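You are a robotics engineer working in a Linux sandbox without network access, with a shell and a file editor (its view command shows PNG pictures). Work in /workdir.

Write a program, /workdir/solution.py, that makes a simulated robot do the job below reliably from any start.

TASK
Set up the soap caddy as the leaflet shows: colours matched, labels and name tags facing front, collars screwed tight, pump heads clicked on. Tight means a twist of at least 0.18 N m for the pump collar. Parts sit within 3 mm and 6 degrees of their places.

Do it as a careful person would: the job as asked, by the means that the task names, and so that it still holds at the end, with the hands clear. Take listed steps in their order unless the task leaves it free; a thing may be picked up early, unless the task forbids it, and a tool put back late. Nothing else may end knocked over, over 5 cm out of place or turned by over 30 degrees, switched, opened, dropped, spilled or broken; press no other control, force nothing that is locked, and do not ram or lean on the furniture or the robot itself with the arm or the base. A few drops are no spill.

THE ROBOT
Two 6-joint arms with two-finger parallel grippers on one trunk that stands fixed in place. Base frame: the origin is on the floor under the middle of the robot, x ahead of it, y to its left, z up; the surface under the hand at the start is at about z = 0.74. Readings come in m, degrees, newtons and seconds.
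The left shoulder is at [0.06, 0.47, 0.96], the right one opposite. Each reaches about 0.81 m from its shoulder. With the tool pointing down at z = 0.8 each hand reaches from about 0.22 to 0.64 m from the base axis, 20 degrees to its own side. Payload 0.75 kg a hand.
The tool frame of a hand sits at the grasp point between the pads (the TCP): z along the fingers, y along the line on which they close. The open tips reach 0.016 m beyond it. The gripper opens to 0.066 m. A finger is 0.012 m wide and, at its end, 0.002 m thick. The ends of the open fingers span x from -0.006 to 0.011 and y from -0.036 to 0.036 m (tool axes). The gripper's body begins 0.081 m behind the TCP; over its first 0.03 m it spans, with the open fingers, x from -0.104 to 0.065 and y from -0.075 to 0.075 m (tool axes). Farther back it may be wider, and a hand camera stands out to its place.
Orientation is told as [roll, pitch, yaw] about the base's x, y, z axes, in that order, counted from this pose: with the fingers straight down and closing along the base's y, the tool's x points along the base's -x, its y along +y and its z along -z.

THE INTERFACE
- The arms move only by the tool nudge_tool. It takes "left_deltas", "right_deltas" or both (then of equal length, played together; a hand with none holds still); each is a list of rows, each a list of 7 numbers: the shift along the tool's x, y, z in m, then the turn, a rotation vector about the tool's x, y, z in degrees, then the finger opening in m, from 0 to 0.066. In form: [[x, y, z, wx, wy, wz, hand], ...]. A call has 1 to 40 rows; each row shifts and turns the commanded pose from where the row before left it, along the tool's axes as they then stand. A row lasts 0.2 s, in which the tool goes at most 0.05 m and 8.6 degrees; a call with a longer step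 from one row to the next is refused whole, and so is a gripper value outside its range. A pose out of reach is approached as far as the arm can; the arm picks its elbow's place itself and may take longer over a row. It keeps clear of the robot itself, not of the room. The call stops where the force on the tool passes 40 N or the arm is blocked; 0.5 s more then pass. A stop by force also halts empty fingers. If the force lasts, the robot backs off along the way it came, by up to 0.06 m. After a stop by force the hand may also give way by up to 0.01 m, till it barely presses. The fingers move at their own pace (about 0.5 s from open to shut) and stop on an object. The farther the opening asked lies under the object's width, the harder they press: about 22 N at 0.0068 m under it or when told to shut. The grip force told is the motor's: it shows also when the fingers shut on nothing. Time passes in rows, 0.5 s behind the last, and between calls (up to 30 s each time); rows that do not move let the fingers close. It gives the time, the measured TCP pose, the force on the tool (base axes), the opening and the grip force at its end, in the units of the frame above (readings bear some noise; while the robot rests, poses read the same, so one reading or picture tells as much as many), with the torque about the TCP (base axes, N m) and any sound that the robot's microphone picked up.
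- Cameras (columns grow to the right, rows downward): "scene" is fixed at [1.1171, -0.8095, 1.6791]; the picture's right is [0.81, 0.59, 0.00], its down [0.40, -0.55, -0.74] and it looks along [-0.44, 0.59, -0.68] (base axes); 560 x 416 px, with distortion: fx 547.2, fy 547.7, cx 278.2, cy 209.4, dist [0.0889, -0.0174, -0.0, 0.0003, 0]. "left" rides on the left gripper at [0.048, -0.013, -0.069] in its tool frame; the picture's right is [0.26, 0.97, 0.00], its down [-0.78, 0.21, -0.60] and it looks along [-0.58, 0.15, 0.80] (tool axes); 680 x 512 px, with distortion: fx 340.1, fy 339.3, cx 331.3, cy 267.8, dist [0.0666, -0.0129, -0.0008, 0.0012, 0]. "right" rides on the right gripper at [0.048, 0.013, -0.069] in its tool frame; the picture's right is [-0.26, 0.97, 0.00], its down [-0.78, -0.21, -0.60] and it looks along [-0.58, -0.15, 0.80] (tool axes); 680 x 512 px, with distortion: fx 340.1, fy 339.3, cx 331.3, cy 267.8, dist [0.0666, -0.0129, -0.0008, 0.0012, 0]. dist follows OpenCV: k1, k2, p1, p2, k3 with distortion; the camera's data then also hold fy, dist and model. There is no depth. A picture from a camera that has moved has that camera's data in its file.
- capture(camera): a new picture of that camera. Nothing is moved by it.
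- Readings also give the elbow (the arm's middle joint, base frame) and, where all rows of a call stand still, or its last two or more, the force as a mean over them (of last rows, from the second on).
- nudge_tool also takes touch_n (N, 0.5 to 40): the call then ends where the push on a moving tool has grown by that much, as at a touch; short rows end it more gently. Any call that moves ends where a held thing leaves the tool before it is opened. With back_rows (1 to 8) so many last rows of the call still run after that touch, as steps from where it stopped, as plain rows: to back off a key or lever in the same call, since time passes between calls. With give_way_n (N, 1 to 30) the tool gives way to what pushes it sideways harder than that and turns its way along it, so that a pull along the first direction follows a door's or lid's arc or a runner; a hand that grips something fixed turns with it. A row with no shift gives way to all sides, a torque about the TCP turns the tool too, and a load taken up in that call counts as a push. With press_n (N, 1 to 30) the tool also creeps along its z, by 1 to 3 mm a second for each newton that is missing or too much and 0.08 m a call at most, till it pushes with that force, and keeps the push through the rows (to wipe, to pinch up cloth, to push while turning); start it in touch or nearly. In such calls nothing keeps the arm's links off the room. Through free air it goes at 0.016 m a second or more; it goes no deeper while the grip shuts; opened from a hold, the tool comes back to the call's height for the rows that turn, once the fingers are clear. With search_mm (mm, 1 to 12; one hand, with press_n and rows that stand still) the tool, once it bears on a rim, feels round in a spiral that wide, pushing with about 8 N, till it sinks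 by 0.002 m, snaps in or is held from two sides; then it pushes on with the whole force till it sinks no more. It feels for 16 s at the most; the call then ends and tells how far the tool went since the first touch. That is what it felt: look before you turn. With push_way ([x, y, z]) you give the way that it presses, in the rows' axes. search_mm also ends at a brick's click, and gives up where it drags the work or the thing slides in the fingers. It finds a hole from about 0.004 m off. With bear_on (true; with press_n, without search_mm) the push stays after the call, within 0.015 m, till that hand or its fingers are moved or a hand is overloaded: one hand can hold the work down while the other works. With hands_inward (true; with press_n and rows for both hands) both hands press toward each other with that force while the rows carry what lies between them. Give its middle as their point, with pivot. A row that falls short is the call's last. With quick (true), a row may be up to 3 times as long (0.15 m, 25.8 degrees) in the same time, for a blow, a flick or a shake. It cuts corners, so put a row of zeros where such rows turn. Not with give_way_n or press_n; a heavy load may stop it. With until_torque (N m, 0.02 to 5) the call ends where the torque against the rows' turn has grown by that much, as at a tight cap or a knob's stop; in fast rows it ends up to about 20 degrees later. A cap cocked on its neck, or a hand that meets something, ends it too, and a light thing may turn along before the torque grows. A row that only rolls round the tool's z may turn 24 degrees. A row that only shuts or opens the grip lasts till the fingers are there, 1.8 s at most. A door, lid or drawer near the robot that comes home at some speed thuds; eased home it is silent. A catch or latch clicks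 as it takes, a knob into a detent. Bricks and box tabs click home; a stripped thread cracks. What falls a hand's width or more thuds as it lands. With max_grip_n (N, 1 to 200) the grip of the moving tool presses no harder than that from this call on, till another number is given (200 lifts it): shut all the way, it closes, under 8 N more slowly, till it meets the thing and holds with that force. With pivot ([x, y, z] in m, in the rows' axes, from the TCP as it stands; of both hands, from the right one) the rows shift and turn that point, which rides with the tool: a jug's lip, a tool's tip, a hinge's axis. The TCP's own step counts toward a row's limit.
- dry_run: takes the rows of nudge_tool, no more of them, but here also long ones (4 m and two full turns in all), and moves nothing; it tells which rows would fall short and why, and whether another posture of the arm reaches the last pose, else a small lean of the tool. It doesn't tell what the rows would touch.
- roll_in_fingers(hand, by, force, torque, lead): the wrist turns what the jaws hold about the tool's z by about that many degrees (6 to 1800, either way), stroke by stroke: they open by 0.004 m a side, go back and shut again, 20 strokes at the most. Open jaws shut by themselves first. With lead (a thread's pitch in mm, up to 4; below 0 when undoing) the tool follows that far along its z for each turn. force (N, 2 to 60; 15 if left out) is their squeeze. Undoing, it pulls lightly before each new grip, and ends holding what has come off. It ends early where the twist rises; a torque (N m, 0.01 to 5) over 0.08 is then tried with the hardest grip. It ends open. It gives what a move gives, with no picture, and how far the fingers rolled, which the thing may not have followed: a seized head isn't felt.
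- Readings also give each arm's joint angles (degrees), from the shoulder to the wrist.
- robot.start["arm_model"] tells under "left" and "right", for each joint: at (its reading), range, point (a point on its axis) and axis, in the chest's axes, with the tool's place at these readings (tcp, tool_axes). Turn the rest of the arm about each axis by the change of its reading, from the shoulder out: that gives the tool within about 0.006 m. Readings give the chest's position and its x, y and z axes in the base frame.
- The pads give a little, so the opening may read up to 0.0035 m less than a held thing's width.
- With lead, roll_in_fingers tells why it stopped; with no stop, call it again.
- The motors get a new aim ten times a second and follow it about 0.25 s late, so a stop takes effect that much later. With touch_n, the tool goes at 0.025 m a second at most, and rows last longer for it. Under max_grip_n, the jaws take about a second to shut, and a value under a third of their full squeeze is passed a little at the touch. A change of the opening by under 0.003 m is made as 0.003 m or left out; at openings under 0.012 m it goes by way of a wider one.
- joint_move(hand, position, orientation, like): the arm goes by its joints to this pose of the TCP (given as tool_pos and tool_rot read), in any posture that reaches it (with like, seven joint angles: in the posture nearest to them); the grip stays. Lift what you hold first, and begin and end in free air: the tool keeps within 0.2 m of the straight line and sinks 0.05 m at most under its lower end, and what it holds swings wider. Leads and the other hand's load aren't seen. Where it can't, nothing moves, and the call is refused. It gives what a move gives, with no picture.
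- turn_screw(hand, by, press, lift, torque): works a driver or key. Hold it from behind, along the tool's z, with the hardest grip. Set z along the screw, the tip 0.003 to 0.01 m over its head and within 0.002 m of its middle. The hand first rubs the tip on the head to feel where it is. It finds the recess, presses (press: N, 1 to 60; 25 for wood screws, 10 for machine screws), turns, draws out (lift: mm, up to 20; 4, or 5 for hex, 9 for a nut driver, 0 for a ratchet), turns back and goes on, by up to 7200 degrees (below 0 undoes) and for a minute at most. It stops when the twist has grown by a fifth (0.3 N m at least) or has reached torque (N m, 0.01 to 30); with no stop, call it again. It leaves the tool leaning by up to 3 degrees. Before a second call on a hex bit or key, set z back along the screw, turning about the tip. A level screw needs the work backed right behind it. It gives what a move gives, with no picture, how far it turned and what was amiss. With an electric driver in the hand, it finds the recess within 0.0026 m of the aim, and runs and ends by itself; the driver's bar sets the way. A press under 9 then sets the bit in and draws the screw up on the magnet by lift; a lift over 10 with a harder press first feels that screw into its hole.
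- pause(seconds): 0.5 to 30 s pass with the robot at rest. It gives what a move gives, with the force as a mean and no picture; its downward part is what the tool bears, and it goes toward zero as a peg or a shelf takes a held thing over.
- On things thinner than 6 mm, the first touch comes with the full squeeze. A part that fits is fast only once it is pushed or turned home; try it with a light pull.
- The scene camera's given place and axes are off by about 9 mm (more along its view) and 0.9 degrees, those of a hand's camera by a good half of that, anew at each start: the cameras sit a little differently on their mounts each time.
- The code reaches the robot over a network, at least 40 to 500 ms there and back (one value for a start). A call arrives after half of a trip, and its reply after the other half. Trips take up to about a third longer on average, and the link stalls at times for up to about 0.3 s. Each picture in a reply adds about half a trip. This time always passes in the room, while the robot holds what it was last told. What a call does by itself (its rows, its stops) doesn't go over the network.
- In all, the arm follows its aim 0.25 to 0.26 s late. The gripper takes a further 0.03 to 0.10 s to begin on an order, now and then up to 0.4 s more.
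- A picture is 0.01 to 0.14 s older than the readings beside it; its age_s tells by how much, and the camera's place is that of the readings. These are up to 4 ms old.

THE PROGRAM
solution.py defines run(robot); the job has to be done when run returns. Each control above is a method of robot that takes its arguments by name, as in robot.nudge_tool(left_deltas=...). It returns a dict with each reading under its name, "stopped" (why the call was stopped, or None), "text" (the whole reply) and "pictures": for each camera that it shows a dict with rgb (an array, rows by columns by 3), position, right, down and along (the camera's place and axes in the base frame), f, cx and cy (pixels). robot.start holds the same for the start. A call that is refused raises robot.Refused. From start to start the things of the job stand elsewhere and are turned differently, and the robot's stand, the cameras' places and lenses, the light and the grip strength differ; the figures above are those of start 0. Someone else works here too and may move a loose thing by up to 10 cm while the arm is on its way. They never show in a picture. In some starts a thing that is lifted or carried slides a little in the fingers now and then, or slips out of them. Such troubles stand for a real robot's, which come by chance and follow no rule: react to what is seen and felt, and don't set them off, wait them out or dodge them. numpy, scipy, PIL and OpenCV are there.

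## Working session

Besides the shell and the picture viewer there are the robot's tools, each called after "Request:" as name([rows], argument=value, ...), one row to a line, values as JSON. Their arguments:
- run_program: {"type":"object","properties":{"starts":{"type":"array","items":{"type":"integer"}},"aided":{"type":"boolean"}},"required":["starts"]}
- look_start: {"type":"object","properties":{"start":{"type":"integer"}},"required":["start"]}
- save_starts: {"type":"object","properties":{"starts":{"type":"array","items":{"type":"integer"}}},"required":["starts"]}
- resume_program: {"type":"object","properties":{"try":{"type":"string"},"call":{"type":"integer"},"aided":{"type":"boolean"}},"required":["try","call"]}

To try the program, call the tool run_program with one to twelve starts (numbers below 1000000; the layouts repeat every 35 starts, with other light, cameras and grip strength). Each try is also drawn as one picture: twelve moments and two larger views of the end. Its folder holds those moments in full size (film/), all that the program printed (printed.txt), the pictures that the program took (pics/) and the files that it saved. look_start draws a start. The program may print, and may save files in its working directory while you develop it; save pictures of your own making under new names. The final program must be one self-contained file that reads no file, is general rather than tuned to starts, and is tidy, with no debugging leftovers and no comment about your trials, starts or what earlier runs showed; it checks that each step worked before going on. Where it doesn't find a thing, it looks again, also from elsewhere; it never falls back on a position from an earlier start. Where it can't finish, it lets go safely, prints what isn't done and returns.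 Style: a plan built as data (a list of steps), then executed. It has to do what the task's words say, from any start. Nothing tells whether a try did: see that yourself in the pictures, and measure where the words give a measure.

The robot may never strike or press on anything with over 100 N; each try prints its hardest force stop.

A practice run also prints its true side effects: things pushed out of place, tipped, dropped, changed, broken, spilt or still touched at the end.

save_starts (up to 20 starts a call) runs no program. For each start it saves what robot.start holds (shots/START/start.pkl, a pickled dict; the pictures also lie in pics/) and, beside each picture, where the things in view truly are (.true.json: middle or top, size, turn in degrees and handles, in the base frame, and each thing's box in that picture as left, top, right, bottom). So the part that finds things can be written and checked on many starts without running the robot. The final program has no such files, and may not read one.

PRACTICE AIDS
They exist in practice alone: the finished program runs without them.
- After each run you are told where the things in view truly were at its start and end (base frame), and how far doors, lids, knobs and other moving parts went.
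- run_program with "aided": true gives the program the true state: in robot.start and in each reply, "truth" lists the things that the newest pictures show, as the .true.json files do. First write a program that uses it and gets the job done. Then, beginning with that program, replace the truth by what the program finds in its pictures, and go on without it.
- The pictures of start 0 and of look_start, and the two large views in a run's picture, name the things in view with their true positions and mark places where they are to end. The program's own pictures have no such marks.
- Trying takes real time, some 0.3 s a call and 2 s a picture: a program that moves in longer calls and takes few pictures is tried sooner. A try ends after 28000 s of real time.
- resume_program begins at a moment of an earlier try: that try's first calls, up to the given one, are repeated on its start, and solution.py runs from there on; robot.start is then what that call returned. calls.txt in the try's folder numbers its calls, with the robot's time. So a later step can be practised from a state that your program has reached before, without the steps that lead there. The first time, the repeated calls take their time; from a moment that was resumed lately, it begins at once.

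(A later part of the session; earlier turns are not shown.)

```bash
cd /workdir && grep -aE "^REACH|^TRIAL|spout" runs/064_start*/log.txt | cut -c1-260
```

```text
runs/064_start177/log.txt:REACH [ 1.3  0.5 21.8] [ 0.2  0.8 16. ] [ 0.1  0.8 16.2] clip 0.3 0.3 FINE B(-30.0,-98.0) c(0.3,0.6,124 y0) h(0.7,0.5,153 y-1 t1)
runs/064_start177/log.txt:REACH [ 0.8 -1.2 21.3] [ 0.5  0.2 16.6] clip 0.3 0.3 FINE B(-30.0,-98.0) c(0.3,0.6,124 y0) h(0.7,0.5,153 y-1 t1)
runs/064_start177/log.txt:REACH [-0.6  0.4 22. ] [-0.3 -0.1 14.3] [-1.3 -0.3 17.1] [-1.   0.4 16.4] clip 0.3 0.3 FINE B(-30.0,-98.0) c(0.3,-0.5,124 y1) h(-0.3,0.5,153 y-1 t1)
runs/064_start177/log.txt:REACH [ 2.2  1.2 23.6] [ 0.8  0.2 17.4] [ 0.1 -0.3 15.6] [-0.8  0.7 15.9] clip 0.3 0.3 FINE B(-30.0,-98.0) c(0.3,-0.5,124 y1) h(-0.3,1.5,152 y-1 t1)
runs/064_start177/log.txt:REACH [-1.1 -2.4 23.5] [-0.7  0.3 15.6] [-0.8  0.9 15.5] [ 1.  -1.  18.7] clip 0.3 0.3 FINE B(-30.0,-98.0) c(0.3,-0.5,124 y1) h(1.7,-0.5,155 y-1 t1)
runs/064_start177/log.txt:REACH [-0.6  0.2 22.6] [ 0.9 -0.1 16.8] clip 0.3 0.3 FINE B(-30.0,-98.0) c(0.3,-0.5,124 y1) h(1.7,0.5,153 y-1 t1)
runs/064_start177/log.txt:REACH [-3.5 -0.1 22.3] [-0.2 -0.1 15.3] [-0.  -0.1 14.6] [-0.4  0.3 17.2] clip 0.3 0.3 FINE B(-30.0,-98.0) c(0.3,-0.5,124 y1) h(0.7,0.5,154 y-1 t1)
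runs/064_start177/log.txt:REACH [-1.5 -1.1 21.4] [-0.1 -0.6 17.5] [ 0.1  0.4 16.5] clip 0.3 0.3 FINE B(-30.0,-98.0) c(0.3,-0.5,124 y1) h(0.7,0.5,153 y-1 t1)
runs/064_start177/log.txt:REACH [-0.1 -0.8 21.8] [-0.2 -0.5 16.8] clip 0.3 0.3 FINE B(-30.0,-98.0) c(0.3,-0.5,124 y1) h(0.7,-0.5,153 y-1 t1)
runs/064_start177/log.txt:REACH [ 1.   1.4 21.2] [-0.4  0.5 17.1] clip 0.3 0.3 FINE B(-30.0,-98.0) c(0.3,-0.5,124 y1) h(0.7,0.5,154 y-1 t1)
runs/064_start177/log.txt:TRIAL [0 0] [-0.3 -1.2 22.9] [ 0.   0.9 10.5] clip 0.3 0.3 0.3 FINE B(-30.0,-97.0) c(0.3,-0.5,124 y1) h(0.7,0.3,146 y0 t1) | h(1.7,0.3,158 y0 t1)
runs/064_start177/log.txt:TRIAL [0 0] [-0.4  0.1 21. ] [ 0.2 -0.2  8.6] clip 0.3 0.3 0.3 FINE B(-30.0,-98.0) c(0.3,-0.1,124 y-1) h(0.7,0.3,145 y1 t1) | h(0.7,-0.7,145 y0 t1)
runs/064_start179/log.txt:REACH [ 0.9 -0.1 23. ] [ 0.1 -0.2 16.9] clip 0.3 0.3 FINE B(-30.0,-96.2) c(0.3,-0.4,124 y-1) h(0.7,-0.5,154 y-2 t2)
runs/064_start179/log.txt:REACH [ 1.5  0.8 22. ] [ 0.6  0.3 16. ] clip 0.3 0.3 FINE B(-30.0,-96.2) c(0.3,-0.4,124 y-1) h(1.7,0.5,153 y-2 t2)
runs/064_start179/log.txt:REACH [-1.5 -0.6 23.5] [ 0.5  0.6 15.8] [ 0.2  0.4 14.3] [-1.  -0.8 16.3] clip 0.3 0.3 FINE B(-30.0,-96.2) c(0.3,-0.4,124 y-1) h(-0.3,-0.5,153 y-2 t3)
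runs/064_start179/log.txt:REACH [ 2.6  1.2 22.6] [-0.4  0.8 16.6] clip 0.3 0.3 FINE B(-30.0,-96.2) c(0.3,-0.5,124 y0) h(0.7,0.5,153 y-2 t2)
runs/064_start179/log.txt:REACH [ 0.  -1.9 20.9] [ 0.3  0.  16.9] clip 0.3 0.3 FINE B(-30.0,-96.2) c(0.3,-0.5,124 y0) h(0.7,-0.5,153 y-2 t2)
runs/064_start179/log.txt:REACH [-2.2 -0.  21.8] [-0.7 -0.3 15.6] [ 0.2 -0.2 16.1] clip 0.3 0.3 FINE B(-30.0,-96.2) c(0.3,-0.5,124 y0) h(0.7,-0.5,153 y-2 t2)
runs/064_start179/log.txt:REACH [-5.1 -1.1 22.8] [-0.2 -1.3 16.3] [ 0.9 -1.5 17.8] [ 0.9 -0.2 16.7] clip 0.3 0.3 FINE B(-30.0,-96.2) c(0.3,-0.5,124 y0) h(1.7,-0.5,154 y-2 t2)
runs/064_start179/log.txt:REACH [-0.9 -1.4 22.8] [ 0.1 -1.1 18.1] [-1.   1.1 15.1] [ 1.5 -1.7 19.5] clip 0.3 0.3 FINE B(-30.0,-96.2) c(0.3,-0.5,124 y0) h(2.7,-1.5,156 y-2 t3)
runs/064_start179/log.txt:REACH [-1.2 -1.1 21.9] [-0.1  0.  17.9] [-0.2 -0.1 17.5] clip 0.3 0.3 FINE B(-30.0,-96.2) c(0.3,-0.5,124 y0) h(0.7,-0.5,154 y-2 t3)
runs/064_start179/log.txt:REACH [ 0.2  1.1 21.1] [-0.6  0.6 16.2] clip 0.3 0.3 FINE B(-30.0,-96.2) c(0.3,-0.5,124 y0) h(-0.3,0.5,153 y-2 t2)
runs/064_start179/log.txt:TRIAL [0 0] [ 0.  -0.6 19.7] [ 0.4 -0.9 11.3] clip 0.3 -0.7 -0.7 FINE B(-29.0,-97.2 t1) c(-0.7,-1.5,124 y0 t1) h(-0.3,-0.5,147 y-2 t3) | h(-0.3,0.5,159 y-2 t2)
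runs/064_start179/log.txt:TRIAL [0 0] [-0.7  0.5 21.3] [ 0.3  0.  11.1] clip -0.7 -0.7 0.3 FINE B(-29.0,-97.2) c(-0.7,-0.5,124 y0) h(-0.3,0.5,147 y-2 t3) | h(1.7,1.5,157 y-2 t3)
runs/064_start179/log.txt:TRIAL [-1.5  0. ] [-2.6 -0.4 20.7] [ 0.1  0.6 11.3] clip 0.3 0.3 0.3 FINE B(-30.0,-97.2) c(0.3,-0.2,124 y-2) h(0.7,1.5,147 y-2 t3) | h(0.7,-0.5,158 y-2 t3)
runs/064_start179/log.txt:TRIAL [0.  1.5] [ 0.2  0.5 21.5] [ 0.9  0.6 12.7] clip 0.3 0.3 0.3 FINE B(-30.0,-97.2) c(0.3,0.6,124 y-1) h(1.7,1.5,150 y-2 t3) | h(0.7,0.5,158 y-2 t3)
runs/064_start179/log.txt:TRIAL [ 0.  -1.5] [-0.3 -1.8 21.9] [ 0.4 -1.5 12.6] clip 0.3 0.3 0.4 FINE B(-30.0,-97.2) c(0.3,-0.5,124 y0) h(0.7,-0.5,148 y-2 t3) | h(-0.3,1.3,157 y-1 t3)
runs/064_start179/log.txt:TRIAL [1.5 0. ] [ 2.3  0.3 20.4] [ 1.5 -0.7 12.6] clip 0.4 -0.7 1.4 FINE B(-29.0,-97.2) c(-0.7,0.4,124 y1) h(0.7,0.3,148 y-1 t3) | h(-0.3,0.5,158 y-2 t2)
runs/064_start179/log.txt:TRIAL [-2.5  0. ] [-1.5  0.1 20.7] [-2.  -1.2 12.9] clip 1.4 0.4 1.4 FINE B(-30.0,-97.2 t1) c(0.4,0.1,124 y4 t1) h(-1.3,-0.7,149 y-1 t2) | h(-2.3,-1.7,160 y-1 t2)
runs/064_start179/log.txt:TRIAL [0.  2.5] [ 0.7  2.5 21.1] [-0.4  1.4 11.1] clip 1.4 0.4 0.4 FINE B(-30.0,-96.2) c(0.4,1.3,124 y2) h(-0.3,1.3,148 y-1 t3) | h(0.7,-2.7,160 y-1 t3)
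runs/064_start179/log.txt:TRIAL [ 0.  -2.5] [-0.6 -2.5 21.8] [ 1.8 -3.9 14.7] clip 0.4 1.4 1.4 FINE B(-29.0,-97.2 t1) c(1.4,1.2,124 y3 t1) h(1.6,-3.5,151 y-2 t3) | h(3.6,-5.5,163 y-2 t3)
runs/064_start179/log.txt:TRIAL [2.5 0. ] [ 3.2 -0.8 20.6] [ 4.2 -2.4 14.6] clip 1.4 1.4 1.4 FINE B(-29.0,-97.2 t1) c(1.4,1.2,124 y3 t1) h(3.7,-1.5,151 y-2 t3) | h(4.7,-1.6,163 y-2 t3)
runs/064_start179/log.txt:TRIAL [-3.5  0. ] [-3.7 -0.5 21. ] [-1.3 -1.3 14.6] clip 1.4 1.4 1.4 FINE B(-29.0,-97.2 t1) c(1.4,0.0,124 y4 t1) h(-2.3,-0.7,151 y-1 t3) | h(-0.3,-0.7,162 y-1 t3)
runs/064_start179/log.txt:TRIAL [0.  3.5] [ 0.2  4.2 20.5] [ 0.2  2.9 13.9] clip 1.4 1.4 1.4 FINE B(-30.0,-97.2) c(1.4,1.2,124 y3) h(0.8,3.3,150 y-1 t3) | h(0.8,2.3,162 y-1 t3)
runs/064_start179/log.txt:TRIAL [ 0.  -3.5] [-0.1 -3.9 20.8] [ 1.  -4.  14.5] clip 1.4 0.4 1.4 FINE B(-29.0,-97.2) c(0.4,1.2,124 y3) h(0.6,-3.5,151 y-2 t3) | h(2.7,-2.5,163 y-2 t3)
runs/064_start179/log.txt:TRIAL [3.5 0. ] [ 2.9  0.1 21.4] [ 3.7 -1.6 14.4] clip 1.4 0.4 1.4 FINE B(-29.0,-97.2) c(0.4,1.2,124 y3) h(3.7,-0.5,150 y-2 t3) | h(4.7,-0.8,162 y-1 t3)
runs/064_start180/log.txt:      spout -12 [ -9.  -4.   2.   4.   6.   7.   1.  -8.  -6.   7.  -5. -10.  -7.  -7.  -4.   0.   1.]
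runs/064_start180/log.txt:      spout 24 [-3.  1.  1.  2.  2.  3.  3.  3.  4.  4.  5.  4.  2. 12. 13.  4.  1.]
runs/064_start180/log.txt:REACH [ 0.1  0.3 19.7] [ 1.4  0.7 17.4] [ 0.1 -0.1 17.3] clip 0.3 0.3 FINE B(-53.5,-37.8) c(0.3,1.0,124 y1) h(0.7,0.5,154 y-1 t2)
runs/064_start180/log.txt:REACH [ 1.7  1.6 18.1] [-0.3  1.4 13.5] [-0.6 -0.9 16.2] [ 0.8 -1.  20.4] clip 0.3 0.3 FINE B(-53.5,-37.8) c(0.3,1.0,124 y1) h(0.7,-0.5,158 y-1 t2)
runs/064_start180/log.txt:REACH [-1.5  0.1 19.1] [-0.5  0.3 13.2] [ 1.3 -1.9 21.5] [ 1.1 -1.4 20.2] clip 0.3 0.3 FINE B(-53.5,-37.8) c(0.3,1.0,124 y1) h(1.7,-1.6,158 y-1 t2)
runs/064_start180/log.txt:REACH [ 0.9  1.6 18.9] [ 0.1  0.7 12.3] [-1.3  0.9 17.1] [ 0.  -0.2 19.1] clip 0.3 0.3 FINE B(-53.5,-37.8) c(0.3,1.0,124 y1) h(0.7,-0.5,156 y-1 t2)
runs/064_start180/log.txt:REACH [-0.1 -2.7 26.1] [ 0.3 -0.2 16.8] clip 0.3 0.3 FINE B(-53.5,-37.8) c(0.3,1.0,124 y1) h(0.7,0.5,154 y-1 t2)
runs/064_start180/log.txt:REACH [ 0.3  0.4 24.1] [ 0.3  0.7 17.4] [ 0.4 -0.4 17.8] [ 0.6 -0.1 16.5] clip 0.3 0.3 FINE B(-53.5,-37.8) c(0.3,1.1,124 y0) h(0.7,0.5,153 y-1 t2)
runs/064_start180/log.txt:REACH [-3.4 -0.9 22. ] [ 0.4  0.4 16.1] clip 0.3 0.3 FINE B(-53.5,-37.8) c(0.3,1.1,124 y0) h(0.7,0.5,153 y-1 t2)
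runs/064_start180/log.txt:REACH [-1.5 -1.8 20. ] [-0.5  0.9 16.2] [ 0.   0.9 16.5] clip 0.3 0.3 FINE B(-53.5,-37.8) c(0.3,1.1,124 y0) h(0.7,0.5,154 y-1 t2)
runs/064_start180/log.txt:REACH [-0.7 -0.7 21.8] [-0.5 -0.4 16.5] clip 0.3 0.3 FINE B(-53.5,-37.8) c(0.3,1.1,124 y0) h(-0.3,-0.5,153 y-1 t2)
runs/064_start180/log.txt:REACH [ 1.4  1.4 22.5] [-0.  -0.6 18.4] [ 1.1  0.2 16.7] [ 0.9  2.4 15.3] clip 0.3 0.3 FINE B(-53.5,-37.8) c(0.3,1.1,124 y0) h(0.7,2.5,152 y-1 t3)
runs/064_start180/log.txt:TRIAL [0 0] [-1.   0.3 19.9] [-0.7 -0.6 11.4] clip 0.3 -0.7 0.3 FINE B(-53.5,-37.8 t1) c(-0.7,-1.2,124 y3 t1) h(-0.3,-0.5,147 y-1 t3) | h(0.7,1.5,156 y-1 t2)
runs/064_start180/log.txt:TRIAL [0 0] [-1.1  0.3 20.2] [-0.7 -1.4 11.4] clip 0.3 0.3 1.3 FINE B(-54.5,-38.8 t1) c(0.3,-0.2,124 y2 t1) h(0.7,-0.5,147 y-2 t2) | h(-0.2,3.5,155 y-2 t3)
runs/064_start180/log.txt:TRIAL [-1.5  0. ] [-2.5  3.  15.4] [ 0.1 -0.4 14.6] clip 1.3 1.3 1.3 FINE B(-52.5,-38.8 t2) c(1.3,-3.1,124 y2 t2) h(-1.3,0.5,151 y-1 t2) | h(-0.3,2.5,157 y-1 t3)
runs/064_start180/log.txt:TRIAL [0.  1.5] [-1.1  1.8 20.7] [-0.6 -0.4 14.3] clip 1.3 1.3 0.3 FINE B(-52.5,-38.8 t1) c(1.3,-1.1,124 y2 t1) h(-1.3,0.5,151 y-1 t2) | h(-2.2,3.5,156 y-1 t3)
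runs/064_start180/log.txt:TRIAL [ 0.  -1.5] [-3.1 -0.  17.6] [ 0.5 -3.7 14.7] clip 0.3 2.3 3.5 FINE B(-52.5,-38.8 t2) c(2.3,-2.1,124 y1 t2) h(-0.3,-2.5,151 y-2 t2) | h(-0.3,-1.5,157 y-2 t3)
runs/064_start180/log.txt:TRIAL [1.5 0. ] [ 0.2 -0.1 20. ] [ 1.3  0.5 10. ] clip 3.5 1.5 2.5 FINE B(-53.5,-36.8) c(1.5,0.4,124 y14) h(1.7,-0.6,147 y-2 t3) | h(-0.3,1.5,154 y-2 t3)
runs/064_start180/log.txt:TRIAL [-2.5  0. ] [-2.7  0.4 18.1] [-0.6 -0.8 14.4] clip 2.5 3.5 3.5 FINE B(-52.5,-37.8 t1) c(3.5,-1.6,124 y14 t1) h(-1.3,-0.5,150 y-1 t2) | h(-1.3,-0.3,157 y-2 t3)
runs/064_start180/log.txt:TRIAL [0.  2.5] [-0.6  5.5 15.8] [-0.3  3.9 14.2] clip 3.5 2.5 3.5 FINE B(-52.5,-38.8 t1) c(2.5,-0.5,124 y14 t1) h(-1.2,4.5,150 y-1 t3) | h(-3.2,5.5,155 y-1 t4)
runs/064_start180/log.txt:TRIAL [ 0.  -2.5] [-0.  -2.  19.1] [ 0.8 -1.4 11.2] clip 3.5 1.1 1.1 FINE B(-53.5,-38.8 t1) c(1.1,-0.3,124 y29 t1) h(0.7,-0.5,147 y-2 t3) | h(-0.3,2.5,152 y-2 t3)
runs/064_start180/log.txt:TRIAL [2.5 0. ] [ 0.9  2.5 14.8] [ 2.2  0.5 14.1] clip 1.1 1.1 None FINE B(-52.5,-38.8 t1) c(1.1,-1.2,124 y29 t1) h(1.7,1.4,150 y-1 t3) | h(0.8,3.5,155 y-2 t4)
runs/064_start183/log.txt:REACH [ 2.1  1.2 20.8] [-0.2 -0.9 15.6] [ 0.3  0.9 15.4] [ 0.  -0.3 16.2] clip 0.3 0.3 FINE B(-50.6,-69.9) c(0.3,0.8,124 y1) h(0.7,-0.2,153 y0 t1)
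runs/064_start183/log.txt:REACH [ 1.2  1.  20.9] [ 0.5  0.7 16. ] [ 0.4  0.9 15.6] [ 0.3  0.8 15.8] clip 0.3 0.3 FINE B(-50.6,-69.9) c(0.3,0.8,124 y1) h(0.7,0.8,153 y0 t1)
runs/064_start183/log.txt:REACH [ 0.2  1.3 20.5] [-1.3  0.4 12.8] [-0.5  0.1 17.7] [ 0.2  0.  18.3] clip 0.3 0.3 FINE B(-50.6,-69.9) c(0.3,0.8,124 y1) h(0.7,-0.2,156 y0 t1)
runs/064_start183/log.txt:REACH [ 1.  -0.1 22.7] [-0.2 -1.3 17.7] [-1.1 -0.2 14. ] [ 1.2 -1.1 22.5] clip 0.3 0.3 FINE B(-50.6,-69.9) c(0.3,0.8,124 y1) h(1.7,-1.2,160 y0 t1)
runs/064_start183/log.txt:REACH [-0.9 -0.4 17.7] [-1.   1.9 18.1] [-1.3  0.7 17.8] [-0.1  1.6 16.3] clip 0.3 0.3 FINE B(-50.6,-69.9) c(0.3,0.8,124 y1) h(-0.3,0.8,153 y0 t1)
runs/064_start183/log.txt:REACH [ 0.1 -0.5 17.2] [-0.7 -0.3 18.2] [-0.8 -1.  14.3] [ 0.5 -1.9 19.8] clip 0.3 0.3 FINE B(-50.6,-69.9) c(0.3,0.8,124 y1) h(0.7,-2.2,157 y0 t1)
runs/064_start183/log.txt:REACH [-4.8 -1.  20.4] [-0.5  2.7 13.6] [ 0.4  0.2 15.3] [-0.6 -1.2 22.1] clip 0.3 0.3 FINE B(-50.6,-69.9) c(0.3,0.8,124 y1) h(-0.3,-1.2,159 y0 t1)
runs/064_start183/log.txt:REACH [-2.9  0.7 20.9] [-0.2  0.7 12.8] [ 0.3  0.9 13.9] [ 1.3 -0.5 16.9] clip 0.3 0.3 FINE B(-50.6,-69.9) c(0.3,0.8,124 y1) h(1.7,-0.2,154 y0 t1)
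runs/064_start183/log.txt:REACH [-1.3 -0.5 21.4] [-1.  -0.4 16.6] [ 0.3  0.3 15.9] clip 0.3 0.3 FINE B(-50.6,-69.9) c(0.3,0.8,124 y1) h(0.7,0.8,153 y0 t1)
runs/064_start183/log.txt:REACH [ 1.9  0.9 21.2] [-0.5 -2.  17.6] [-0.4 -0.6 15.1] [ 1.2 -1.9 21.7] clip 0.3 0.3 FINE B(-50.6,-69.9) c(0.3,0.8,124 y1) h(1.7,-1.2,159 y0 t1)
runs/064_start183/log.txt:TRIAL [0 0] [ 0.4 -0.2 20.6] [ 0.5  0.5 11.8] clip 0.3 0.3 0.3 FINE B(-49.6,-69.9) c(0.3,1.5,124 y2) h(-0.3,0.8,148 y-1 t1) | h(0.7,-0.2,159 y-1 t1)
runs/064_start183/log.txt:TRIAL [0 0] [-1.   0.3 20.1] [ 0.3 -0.5 13.4] clip 0.3 0.3 0.3 FINE B(-50.6,-69.9) c(0.3,0.5,124 y2) h(0.7,-0.2,150 y-1 t1) | h(1.7,-1.2,165 y-1 t2)
runs/064_start183/log.txt:TRIAL [-1.5  0. ] [-1.3  1.3 21. ] [-0.  -1.  13.3] clip 0.3 0.3 0.3 FINE B(-50.6,-69.9) c(0.3,0.5,124 y2) h(0.7,-1.2,150 y-1 t1) | h(1.7,-2.2,164 y-1 t1)
runs/064_start183/log.txt:TRIAL [0.  1.5] [-0.   1.7 20.2] [-0.1  0.1 11.4] clip 0.3 0.3 1.3 FINE B(-50.6,-69.9) c(0.3,0.4,124 y3) h(0.7,0.8,149 y-1 t1) | h(-1.3,-0.2,158 y-1 t1)
runs/064_start183/log.txt:TRIAL [ 0.  -1.5] [ 0.3 -1.2 22. ] [ 0.  -1.8 11. ] clip 1.3 0.3 0.3 FINE B(-50.6,-70.9 t1) c(0.3,-1.5,124 y2 t1) h(0.7,-0.2,147 y-1 t1) | h(-0.3,1.8,158 y-1 t1)
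runs/064_start183/log.txt:TRIAL [1.5 0. ] [ 1.9 -1.2 22.6] [ 1.3  0.1 10.9] clip 0.3 None None FINE B(-49.6,-69.9) h(0.7,-0.2,147 y-1 t1) | h(-1.3,0.8,159 y-1 t1)
runs/064_start188/log.txt:REACH [ 1.1 -0.2 23.4] [-1.3 -0.1 16.2] [-0.   0.8 16.7] clip 0.3 0.3 FINE B(-39.8,-42.0) c(0.3,-1.2,124 y1) h(0.7,0.5,154 y-3 t1)
runs/064_start188/log.txt:REACH [ 1.9  1.1 23.8] [-0.4 -0.1 14.2] [-1.  -1.2 18.5] [ 0.  -0.6 15.6] clip 0.3 0.3 FINE B(-39.8,-42.0) c(0.3,-1.2,124 y1) h(0.7,-0.5,153 y-3 t1)
runs/064_start188/log.txt:REACH [ 0.4 -0.  23.2] [ 0.2 -0.2 15.9] clip 0.3 0.3 FINE B(-39.8,-42.0) c(0.3,-1.2,124 y1) h(0.7,0.5,153 y-3 t1)
runs/064_start188/log.txt:REACH [ 1.   1.3 24.7] [ 0.6  1.2 17.2] [ 0.5  0.1 16.1] clip 0.3 0.3 FINE B(-39.8,-42.0) c(0.3,-1.2,124 y1) h(0.7,0.5,154 y-3 t1)
runs/064_start188/log.txt:REACH [-1.1 -2.1 21.7] [ 1.3  0.1 18.1] [-1.2 -0.3 15.5] [ 0.9  0.2 16. ] clip 0.3 0.3 FINE B(-39.8,-42.0) c(0.3,-1.2,124 y1) h(0.7,0.5,154 y-3 t1)
runs/064_start188/log.txt:REACH [-3.  -2.2 21. ] [ 0.4  0.3 17.6] [ 0.5  0.4 15.6] [ 0.9 -0.1 16.7] clip 0.3 0.3 FINE B(-39.8,-42.0) c(0.3,-1.2,124 y1) h(1.7,0.5,154 y-3 t1)
runs/064_start188/log.txt:REACH [-3.3  1.2 19.8] [ 1.9  0.8 16.6] [-0.6 -0.6 15. ] [-1.1 -0.9 17.1] clip 0.3 0.3 FINE B(-39.8,-42.0) c(0.3,-1.2,124 y1) h(-0.3,-0.5,155 y-3 t1)
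runs/064_start188/log.txt:REACH [-1.9 -0.7 23.8] [-0.4 -1.3 17.9] [-0.  -0.7 16.2] clip 0.3 0.3 FINE B(-39.8,-42.0) c(0.3,-1.2,124 y1) h(0.7,-0.5,154 y-3 t1)
runs/064_start188/log.txt:REACH [-0.5  0.1 20.2] [-0.5 -0.5 17.4] [ 0.1  0.2 16.9] clip 0.3 0.3 FINE B(-39.8,-42.0) c(0.3,-1.2,124 y1) h(0.7,0.5,154 y-3 t1)
runs/064_start188/log.txt:REACH [-1.9  0.7 22.1] [-0.8  1.7 13.3] [ 1.2  0.1 17.9] [ 0.6 -0.1 17.8] clip 0.3 0.3 FINE B(-39.8,-42.0) c(0.3,-1.2,124 y1) h(0.7,0.5,155 y-3 t1)
runs/064_start188/log.txt:TRIAL [0 0] [ 0.5 -0.5 20.1] [-0.2 -0.4 10.9] clip 0.3 -0.7 0.3 FINE B(-39.8,-42.0) c(-0.7,-0.2,124 y1) h(-0.3,0.5,147 y-3 t1) | h(-1.3,0.5,156 y-3 t1)
runs/064_start188/log.txt:TRIAL [0 0] [ 0.3 -0.  19.4] [ 0.2  0.8 11.4] clip 0.3 1.3 2.3 FINE B(-39.8,-41.0 t1) c(1.3,-0.1,124 y0 t1) h(0.7,0.5,148 y-3 t1) | h(-0.3,1.5,159 y-3 t1)
runs/064_start188/log.txt:TRIAL [-1.5  0. ] [-1.6  0.7 20.1] [-1.6  0.1 11.7] clip 2.3 1.3 2.3 FINE B(-39.8,-42.0) c(1.3,-1.0,124 y-1) h(-1.3,0.5,148 y-3 t1) | h(-0.3,1.5,159 y-3 t1)
runs/064_start188/log.txt:TRIAL [0.  1.5] [-0.1  1.6 20.2] [ 0.6 -0.2 15.1] clip 2.3 2.3 2.3 FINE B(-39.8,-42.0) c(2.3,-0.2,124 y1) h(0.7,0.5,152 y-3 t1) | h(-0.3,-0.8,163 y-2 t1)
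runs/064_start188/log.txt:TRIAL [ 0.  -1.5] [ 0.4 -1.9 20.1] [ 1.7 -3.3 14.7] clip 2.3 2.3 2.3 FINE B(-39.8,-42.0) c(2.3,-0.2,124 y1) h(1.7,-2.5,152 y-3 t1) | h(1.7,-3.5,162 y-3 t1)
runs/064_start188/log.txt:TRIAL [1.5 0. ] [ 2.1 -1.2 22.7] [ 1.8 -0.5 10.8] clip 2.3 4.3 3.3 FINE B(-38.8,-42.0 t1) c(4.3,0.4,124 y4 t1) h(0.7,-0.5,147 y-3 t1) | h(-1.3,-0.8,157 y-2 t1)
runs/064_start188/log.txt:TRIAL [-2.5  0. ] [-2.6  0.7 20.2] [-1.2 -1.5 13.9] clip 3.3 4.3 4.3 FINE B(-39.8,-43.0 t1) c(4.3,-0.6,124 y4 t1) h(-1.3,-0.8,151 y-2 t1) | h(-0.3,-0.5,163 y-3 t1)
runs/064_start188/log.txt:TRIAL [0.  2.5] [ 0.8  2.8 21. ] [-0.7  0.6 13.6] clip 4.3 5.3 4.3 FINE B(-39.8,-43.0) c(5.3,-1.4,124 y2) h(-0.3,2.5,150 y-3 t1) | h(-2.3,-0.5,165 y-3 t1)
runs/064_start188/log.txt:TRIAL [ 0.  -2.5] [ 0.4 -2.1 21.5] [-0.3 -3.7 10.9] clip 4.3 3.3 4.3 FINE B(-39.8,-43.0 t1) c(3.3,-3.0,124 y-1 t1) h(-0.3,-2.5,147 y-3 t1) | h(0.7,-1.5,165 y-3 t1)
runs/064_start188/log.txt:TRIAL [2.5 0. ] [ 3.6 -0.3 20.6] [ 1.6 -0.9 11.2] clip 4.3 None None FINE B(-38.8,-42.0 t1) h(0.7,-0.5,148 y-3 t1) | h(-1.3,-0.5,162 y-3 t1)
runs/064_start206/log.txt:      spout 8 [-27. -26. -26. -25. -24. -24. -21. -19. -21. -18. -13. -13. -17. -19. -22. -23. -22.]
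runs/064_start206/log.txt:      spout -8 [ 6.  7.  9. 13. 16. 16. 16. 12.  8.  9.  8. 10.  8.  7.  8.  7.  8.]
runs/064_start206/log.txt:REACH [ 1.2  1.1 19.1] [-0.4  0.1 11.9] [-0.4 -0.7 16. ] clip None None FINE B(-36.2,-52.0) h(0.7,-0.7,153 y-2 t2)
```

```bash
cd /workdir && cat exp/e64.py && cat exp/mini.py && wc -l dev/*.py
```

```text
RESUME=None
def setup(robot):
    robot=Counted(robot)
    if RESUME:
        robot.calls=RESUME[1]; cell=load_state(RESUME[0],robot); robot.truth=robot.start.get('truth',[]); return cell
    cell=Job(robot,find_kit(robot.start['pictures']['scene'])); cell.K=kit_of(robot.start['truth']); robot.truth=robot.start.get('truth',[])
    c='teal'; car=[(k,c) for k in('bottle','pump','collar','clip','head')]
    cell.work([PLAN[0],Step('caddy',Job.arrange_caddy,(car,))]+[Step(k,Job.fasten if k=='collar' else Job.put,(k,c)) for k,c in car[:4]]+[Step('check',Job.check,('clip',c))])
    def fetch(cell):
        head=cell.part_for('head',c); site=cell.places('head',c)[0]; leg=cell.next_leg(head,[site]); print('==',desc(leg,head),leg.site is site)
        if not cell.holder_of(head): cell.take(leg.arm,head,leg.hold)
        cell.watchers=cell.line_up(leg.arm,site.base,site.seat)
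    cell.attempt(Step('fetch',fetch,())); save_state(cell,'h'); return cell
def clip_x(cell,b):
    import re
    s=fine(cell,b); m=re.search(r'c\((-?[\d.]+),',s); return (float(m[1]) if m else None),s
def run(robot):
    cell=setup(robot); site=cell.places('head','teal')[0]; b,seat=site.base,site.seat
    arm=next(a for a in cell.arms.values() if a.held); head=arm.held; P=head.local[:3,3]; x0=clip_x(cell,b)[0]
    T=lambda out,a=(0,0): cell.tool_for(arm,b,seat,out,a); rng=np.random.default_rng(0)
    for k in range(10):
        a=rng.normal(size=2)*1.3; arm.line(T(42,a),pace=20); arm.line(T(21.6,a),pace=8); tr=[rel(head,b,seat)[:3]]
        for _ in range(3):
            arm.line(T(16.6),pace=6); tr.append(rel(head,b,seat)[:3])
            if size(arm.miss(T(16.6),P)[:3])<1: break
        x1,f=clip_x(cell,b); print('REACH',*np.round(tr,1),'clip',x0,x1,f); x0=x1
        if x0 is None: return
    for r in (0,1.5,2.5,3.5):
      for d in ((-1,0),(0,1),(0,-1),(1,0))[:4 if r else 2]:
            a=r*np.array(d); arm.reach(T(20.6,a),1.5,P); r0=rel(head,b,seat)[:3]
            arm.line(T(10.6,a),pace=4,free=False); r1=rel(head,b,seat)[:3]; x1,f1=clip_x(cell,b); s1=state(arm)
            if r1[2]<12.8: arm.line(T(r1[2],(0,0)),pace=1,free=False)
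            arm.line(raised(arm.frame,10),pace=2,free=False); x3,f3=clip_x(cell,b)
            print('TRIAL',a,r0.round(1),r1.round(1),'clip',x0,x1,x3,f1,'|',f3[f3.find('h('):])
            if x3 is None or '14' in f3[f3.find('h('):].split(' ')[0].split(',')[-1]: return
            x0=x3
def setup(robot):
    robot=Counted(robot)
    if RESUME:
        robot.calls=RESUME[1]; cell=load_state(RESUME[0],robot); robot.truth=robot.start.get('truth',[]); return cell
    cell=Job(robot,find_kit(robot.start['pictures']['scene'])); cell.K=kit_of(robot.start['truth']); robot.truth=robot.start.get('truth',[])
    c='teal'; car=[(k,c) for k in('bottle','pump','collar','clip','head')]
    cell.work([PLAN[0],Step('caddy',Job.arrange_caddy,(car,))]+[Step(k,Job.fasten if k=='collar' else Job.put,(k,c)) for k,c in car[:4]]+[Step('check',Job.check,('clip',c))])
    def fetch(cell):
        head=cell.part_for('head',c); site=cell.places('head',c)[0]; leg=cell.next_leg(head,[site]); print('==',desc(leg,head),leg.site is site)
        if not cell.holder_of(head): cell.take(leg.arm,head,leg.hold)
        cell.watchers=cell.line_up(leg.arm,site.base,site.seat)
    cell.attempt(Step('fetch',fetch,())); save_state(cell,'h'); return cell
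def clip_x(cell,b):
    import re
    s=fine(cell,b); m=re.search(r'c\((-?[\d.]+),',s); return (float(m[1]) if m else None),s
   180 dev/a_geo.py
   144 dev/b_pic.py
   231 dev/c_belief.py
   168 dev/d_kin.py
    75 dev/e_parts.py
   238 dev/f_arm.py
   119 dev/g_room.py
   167 dev/h_cell.py
   171 dev/i_find.py
   251 dev/j_holds.py
   398 dev/k_hands.py
   258 dev/m_job.py
    11 dev/w_run.py
   130 dev/x_dbg.py
  2541 total
```

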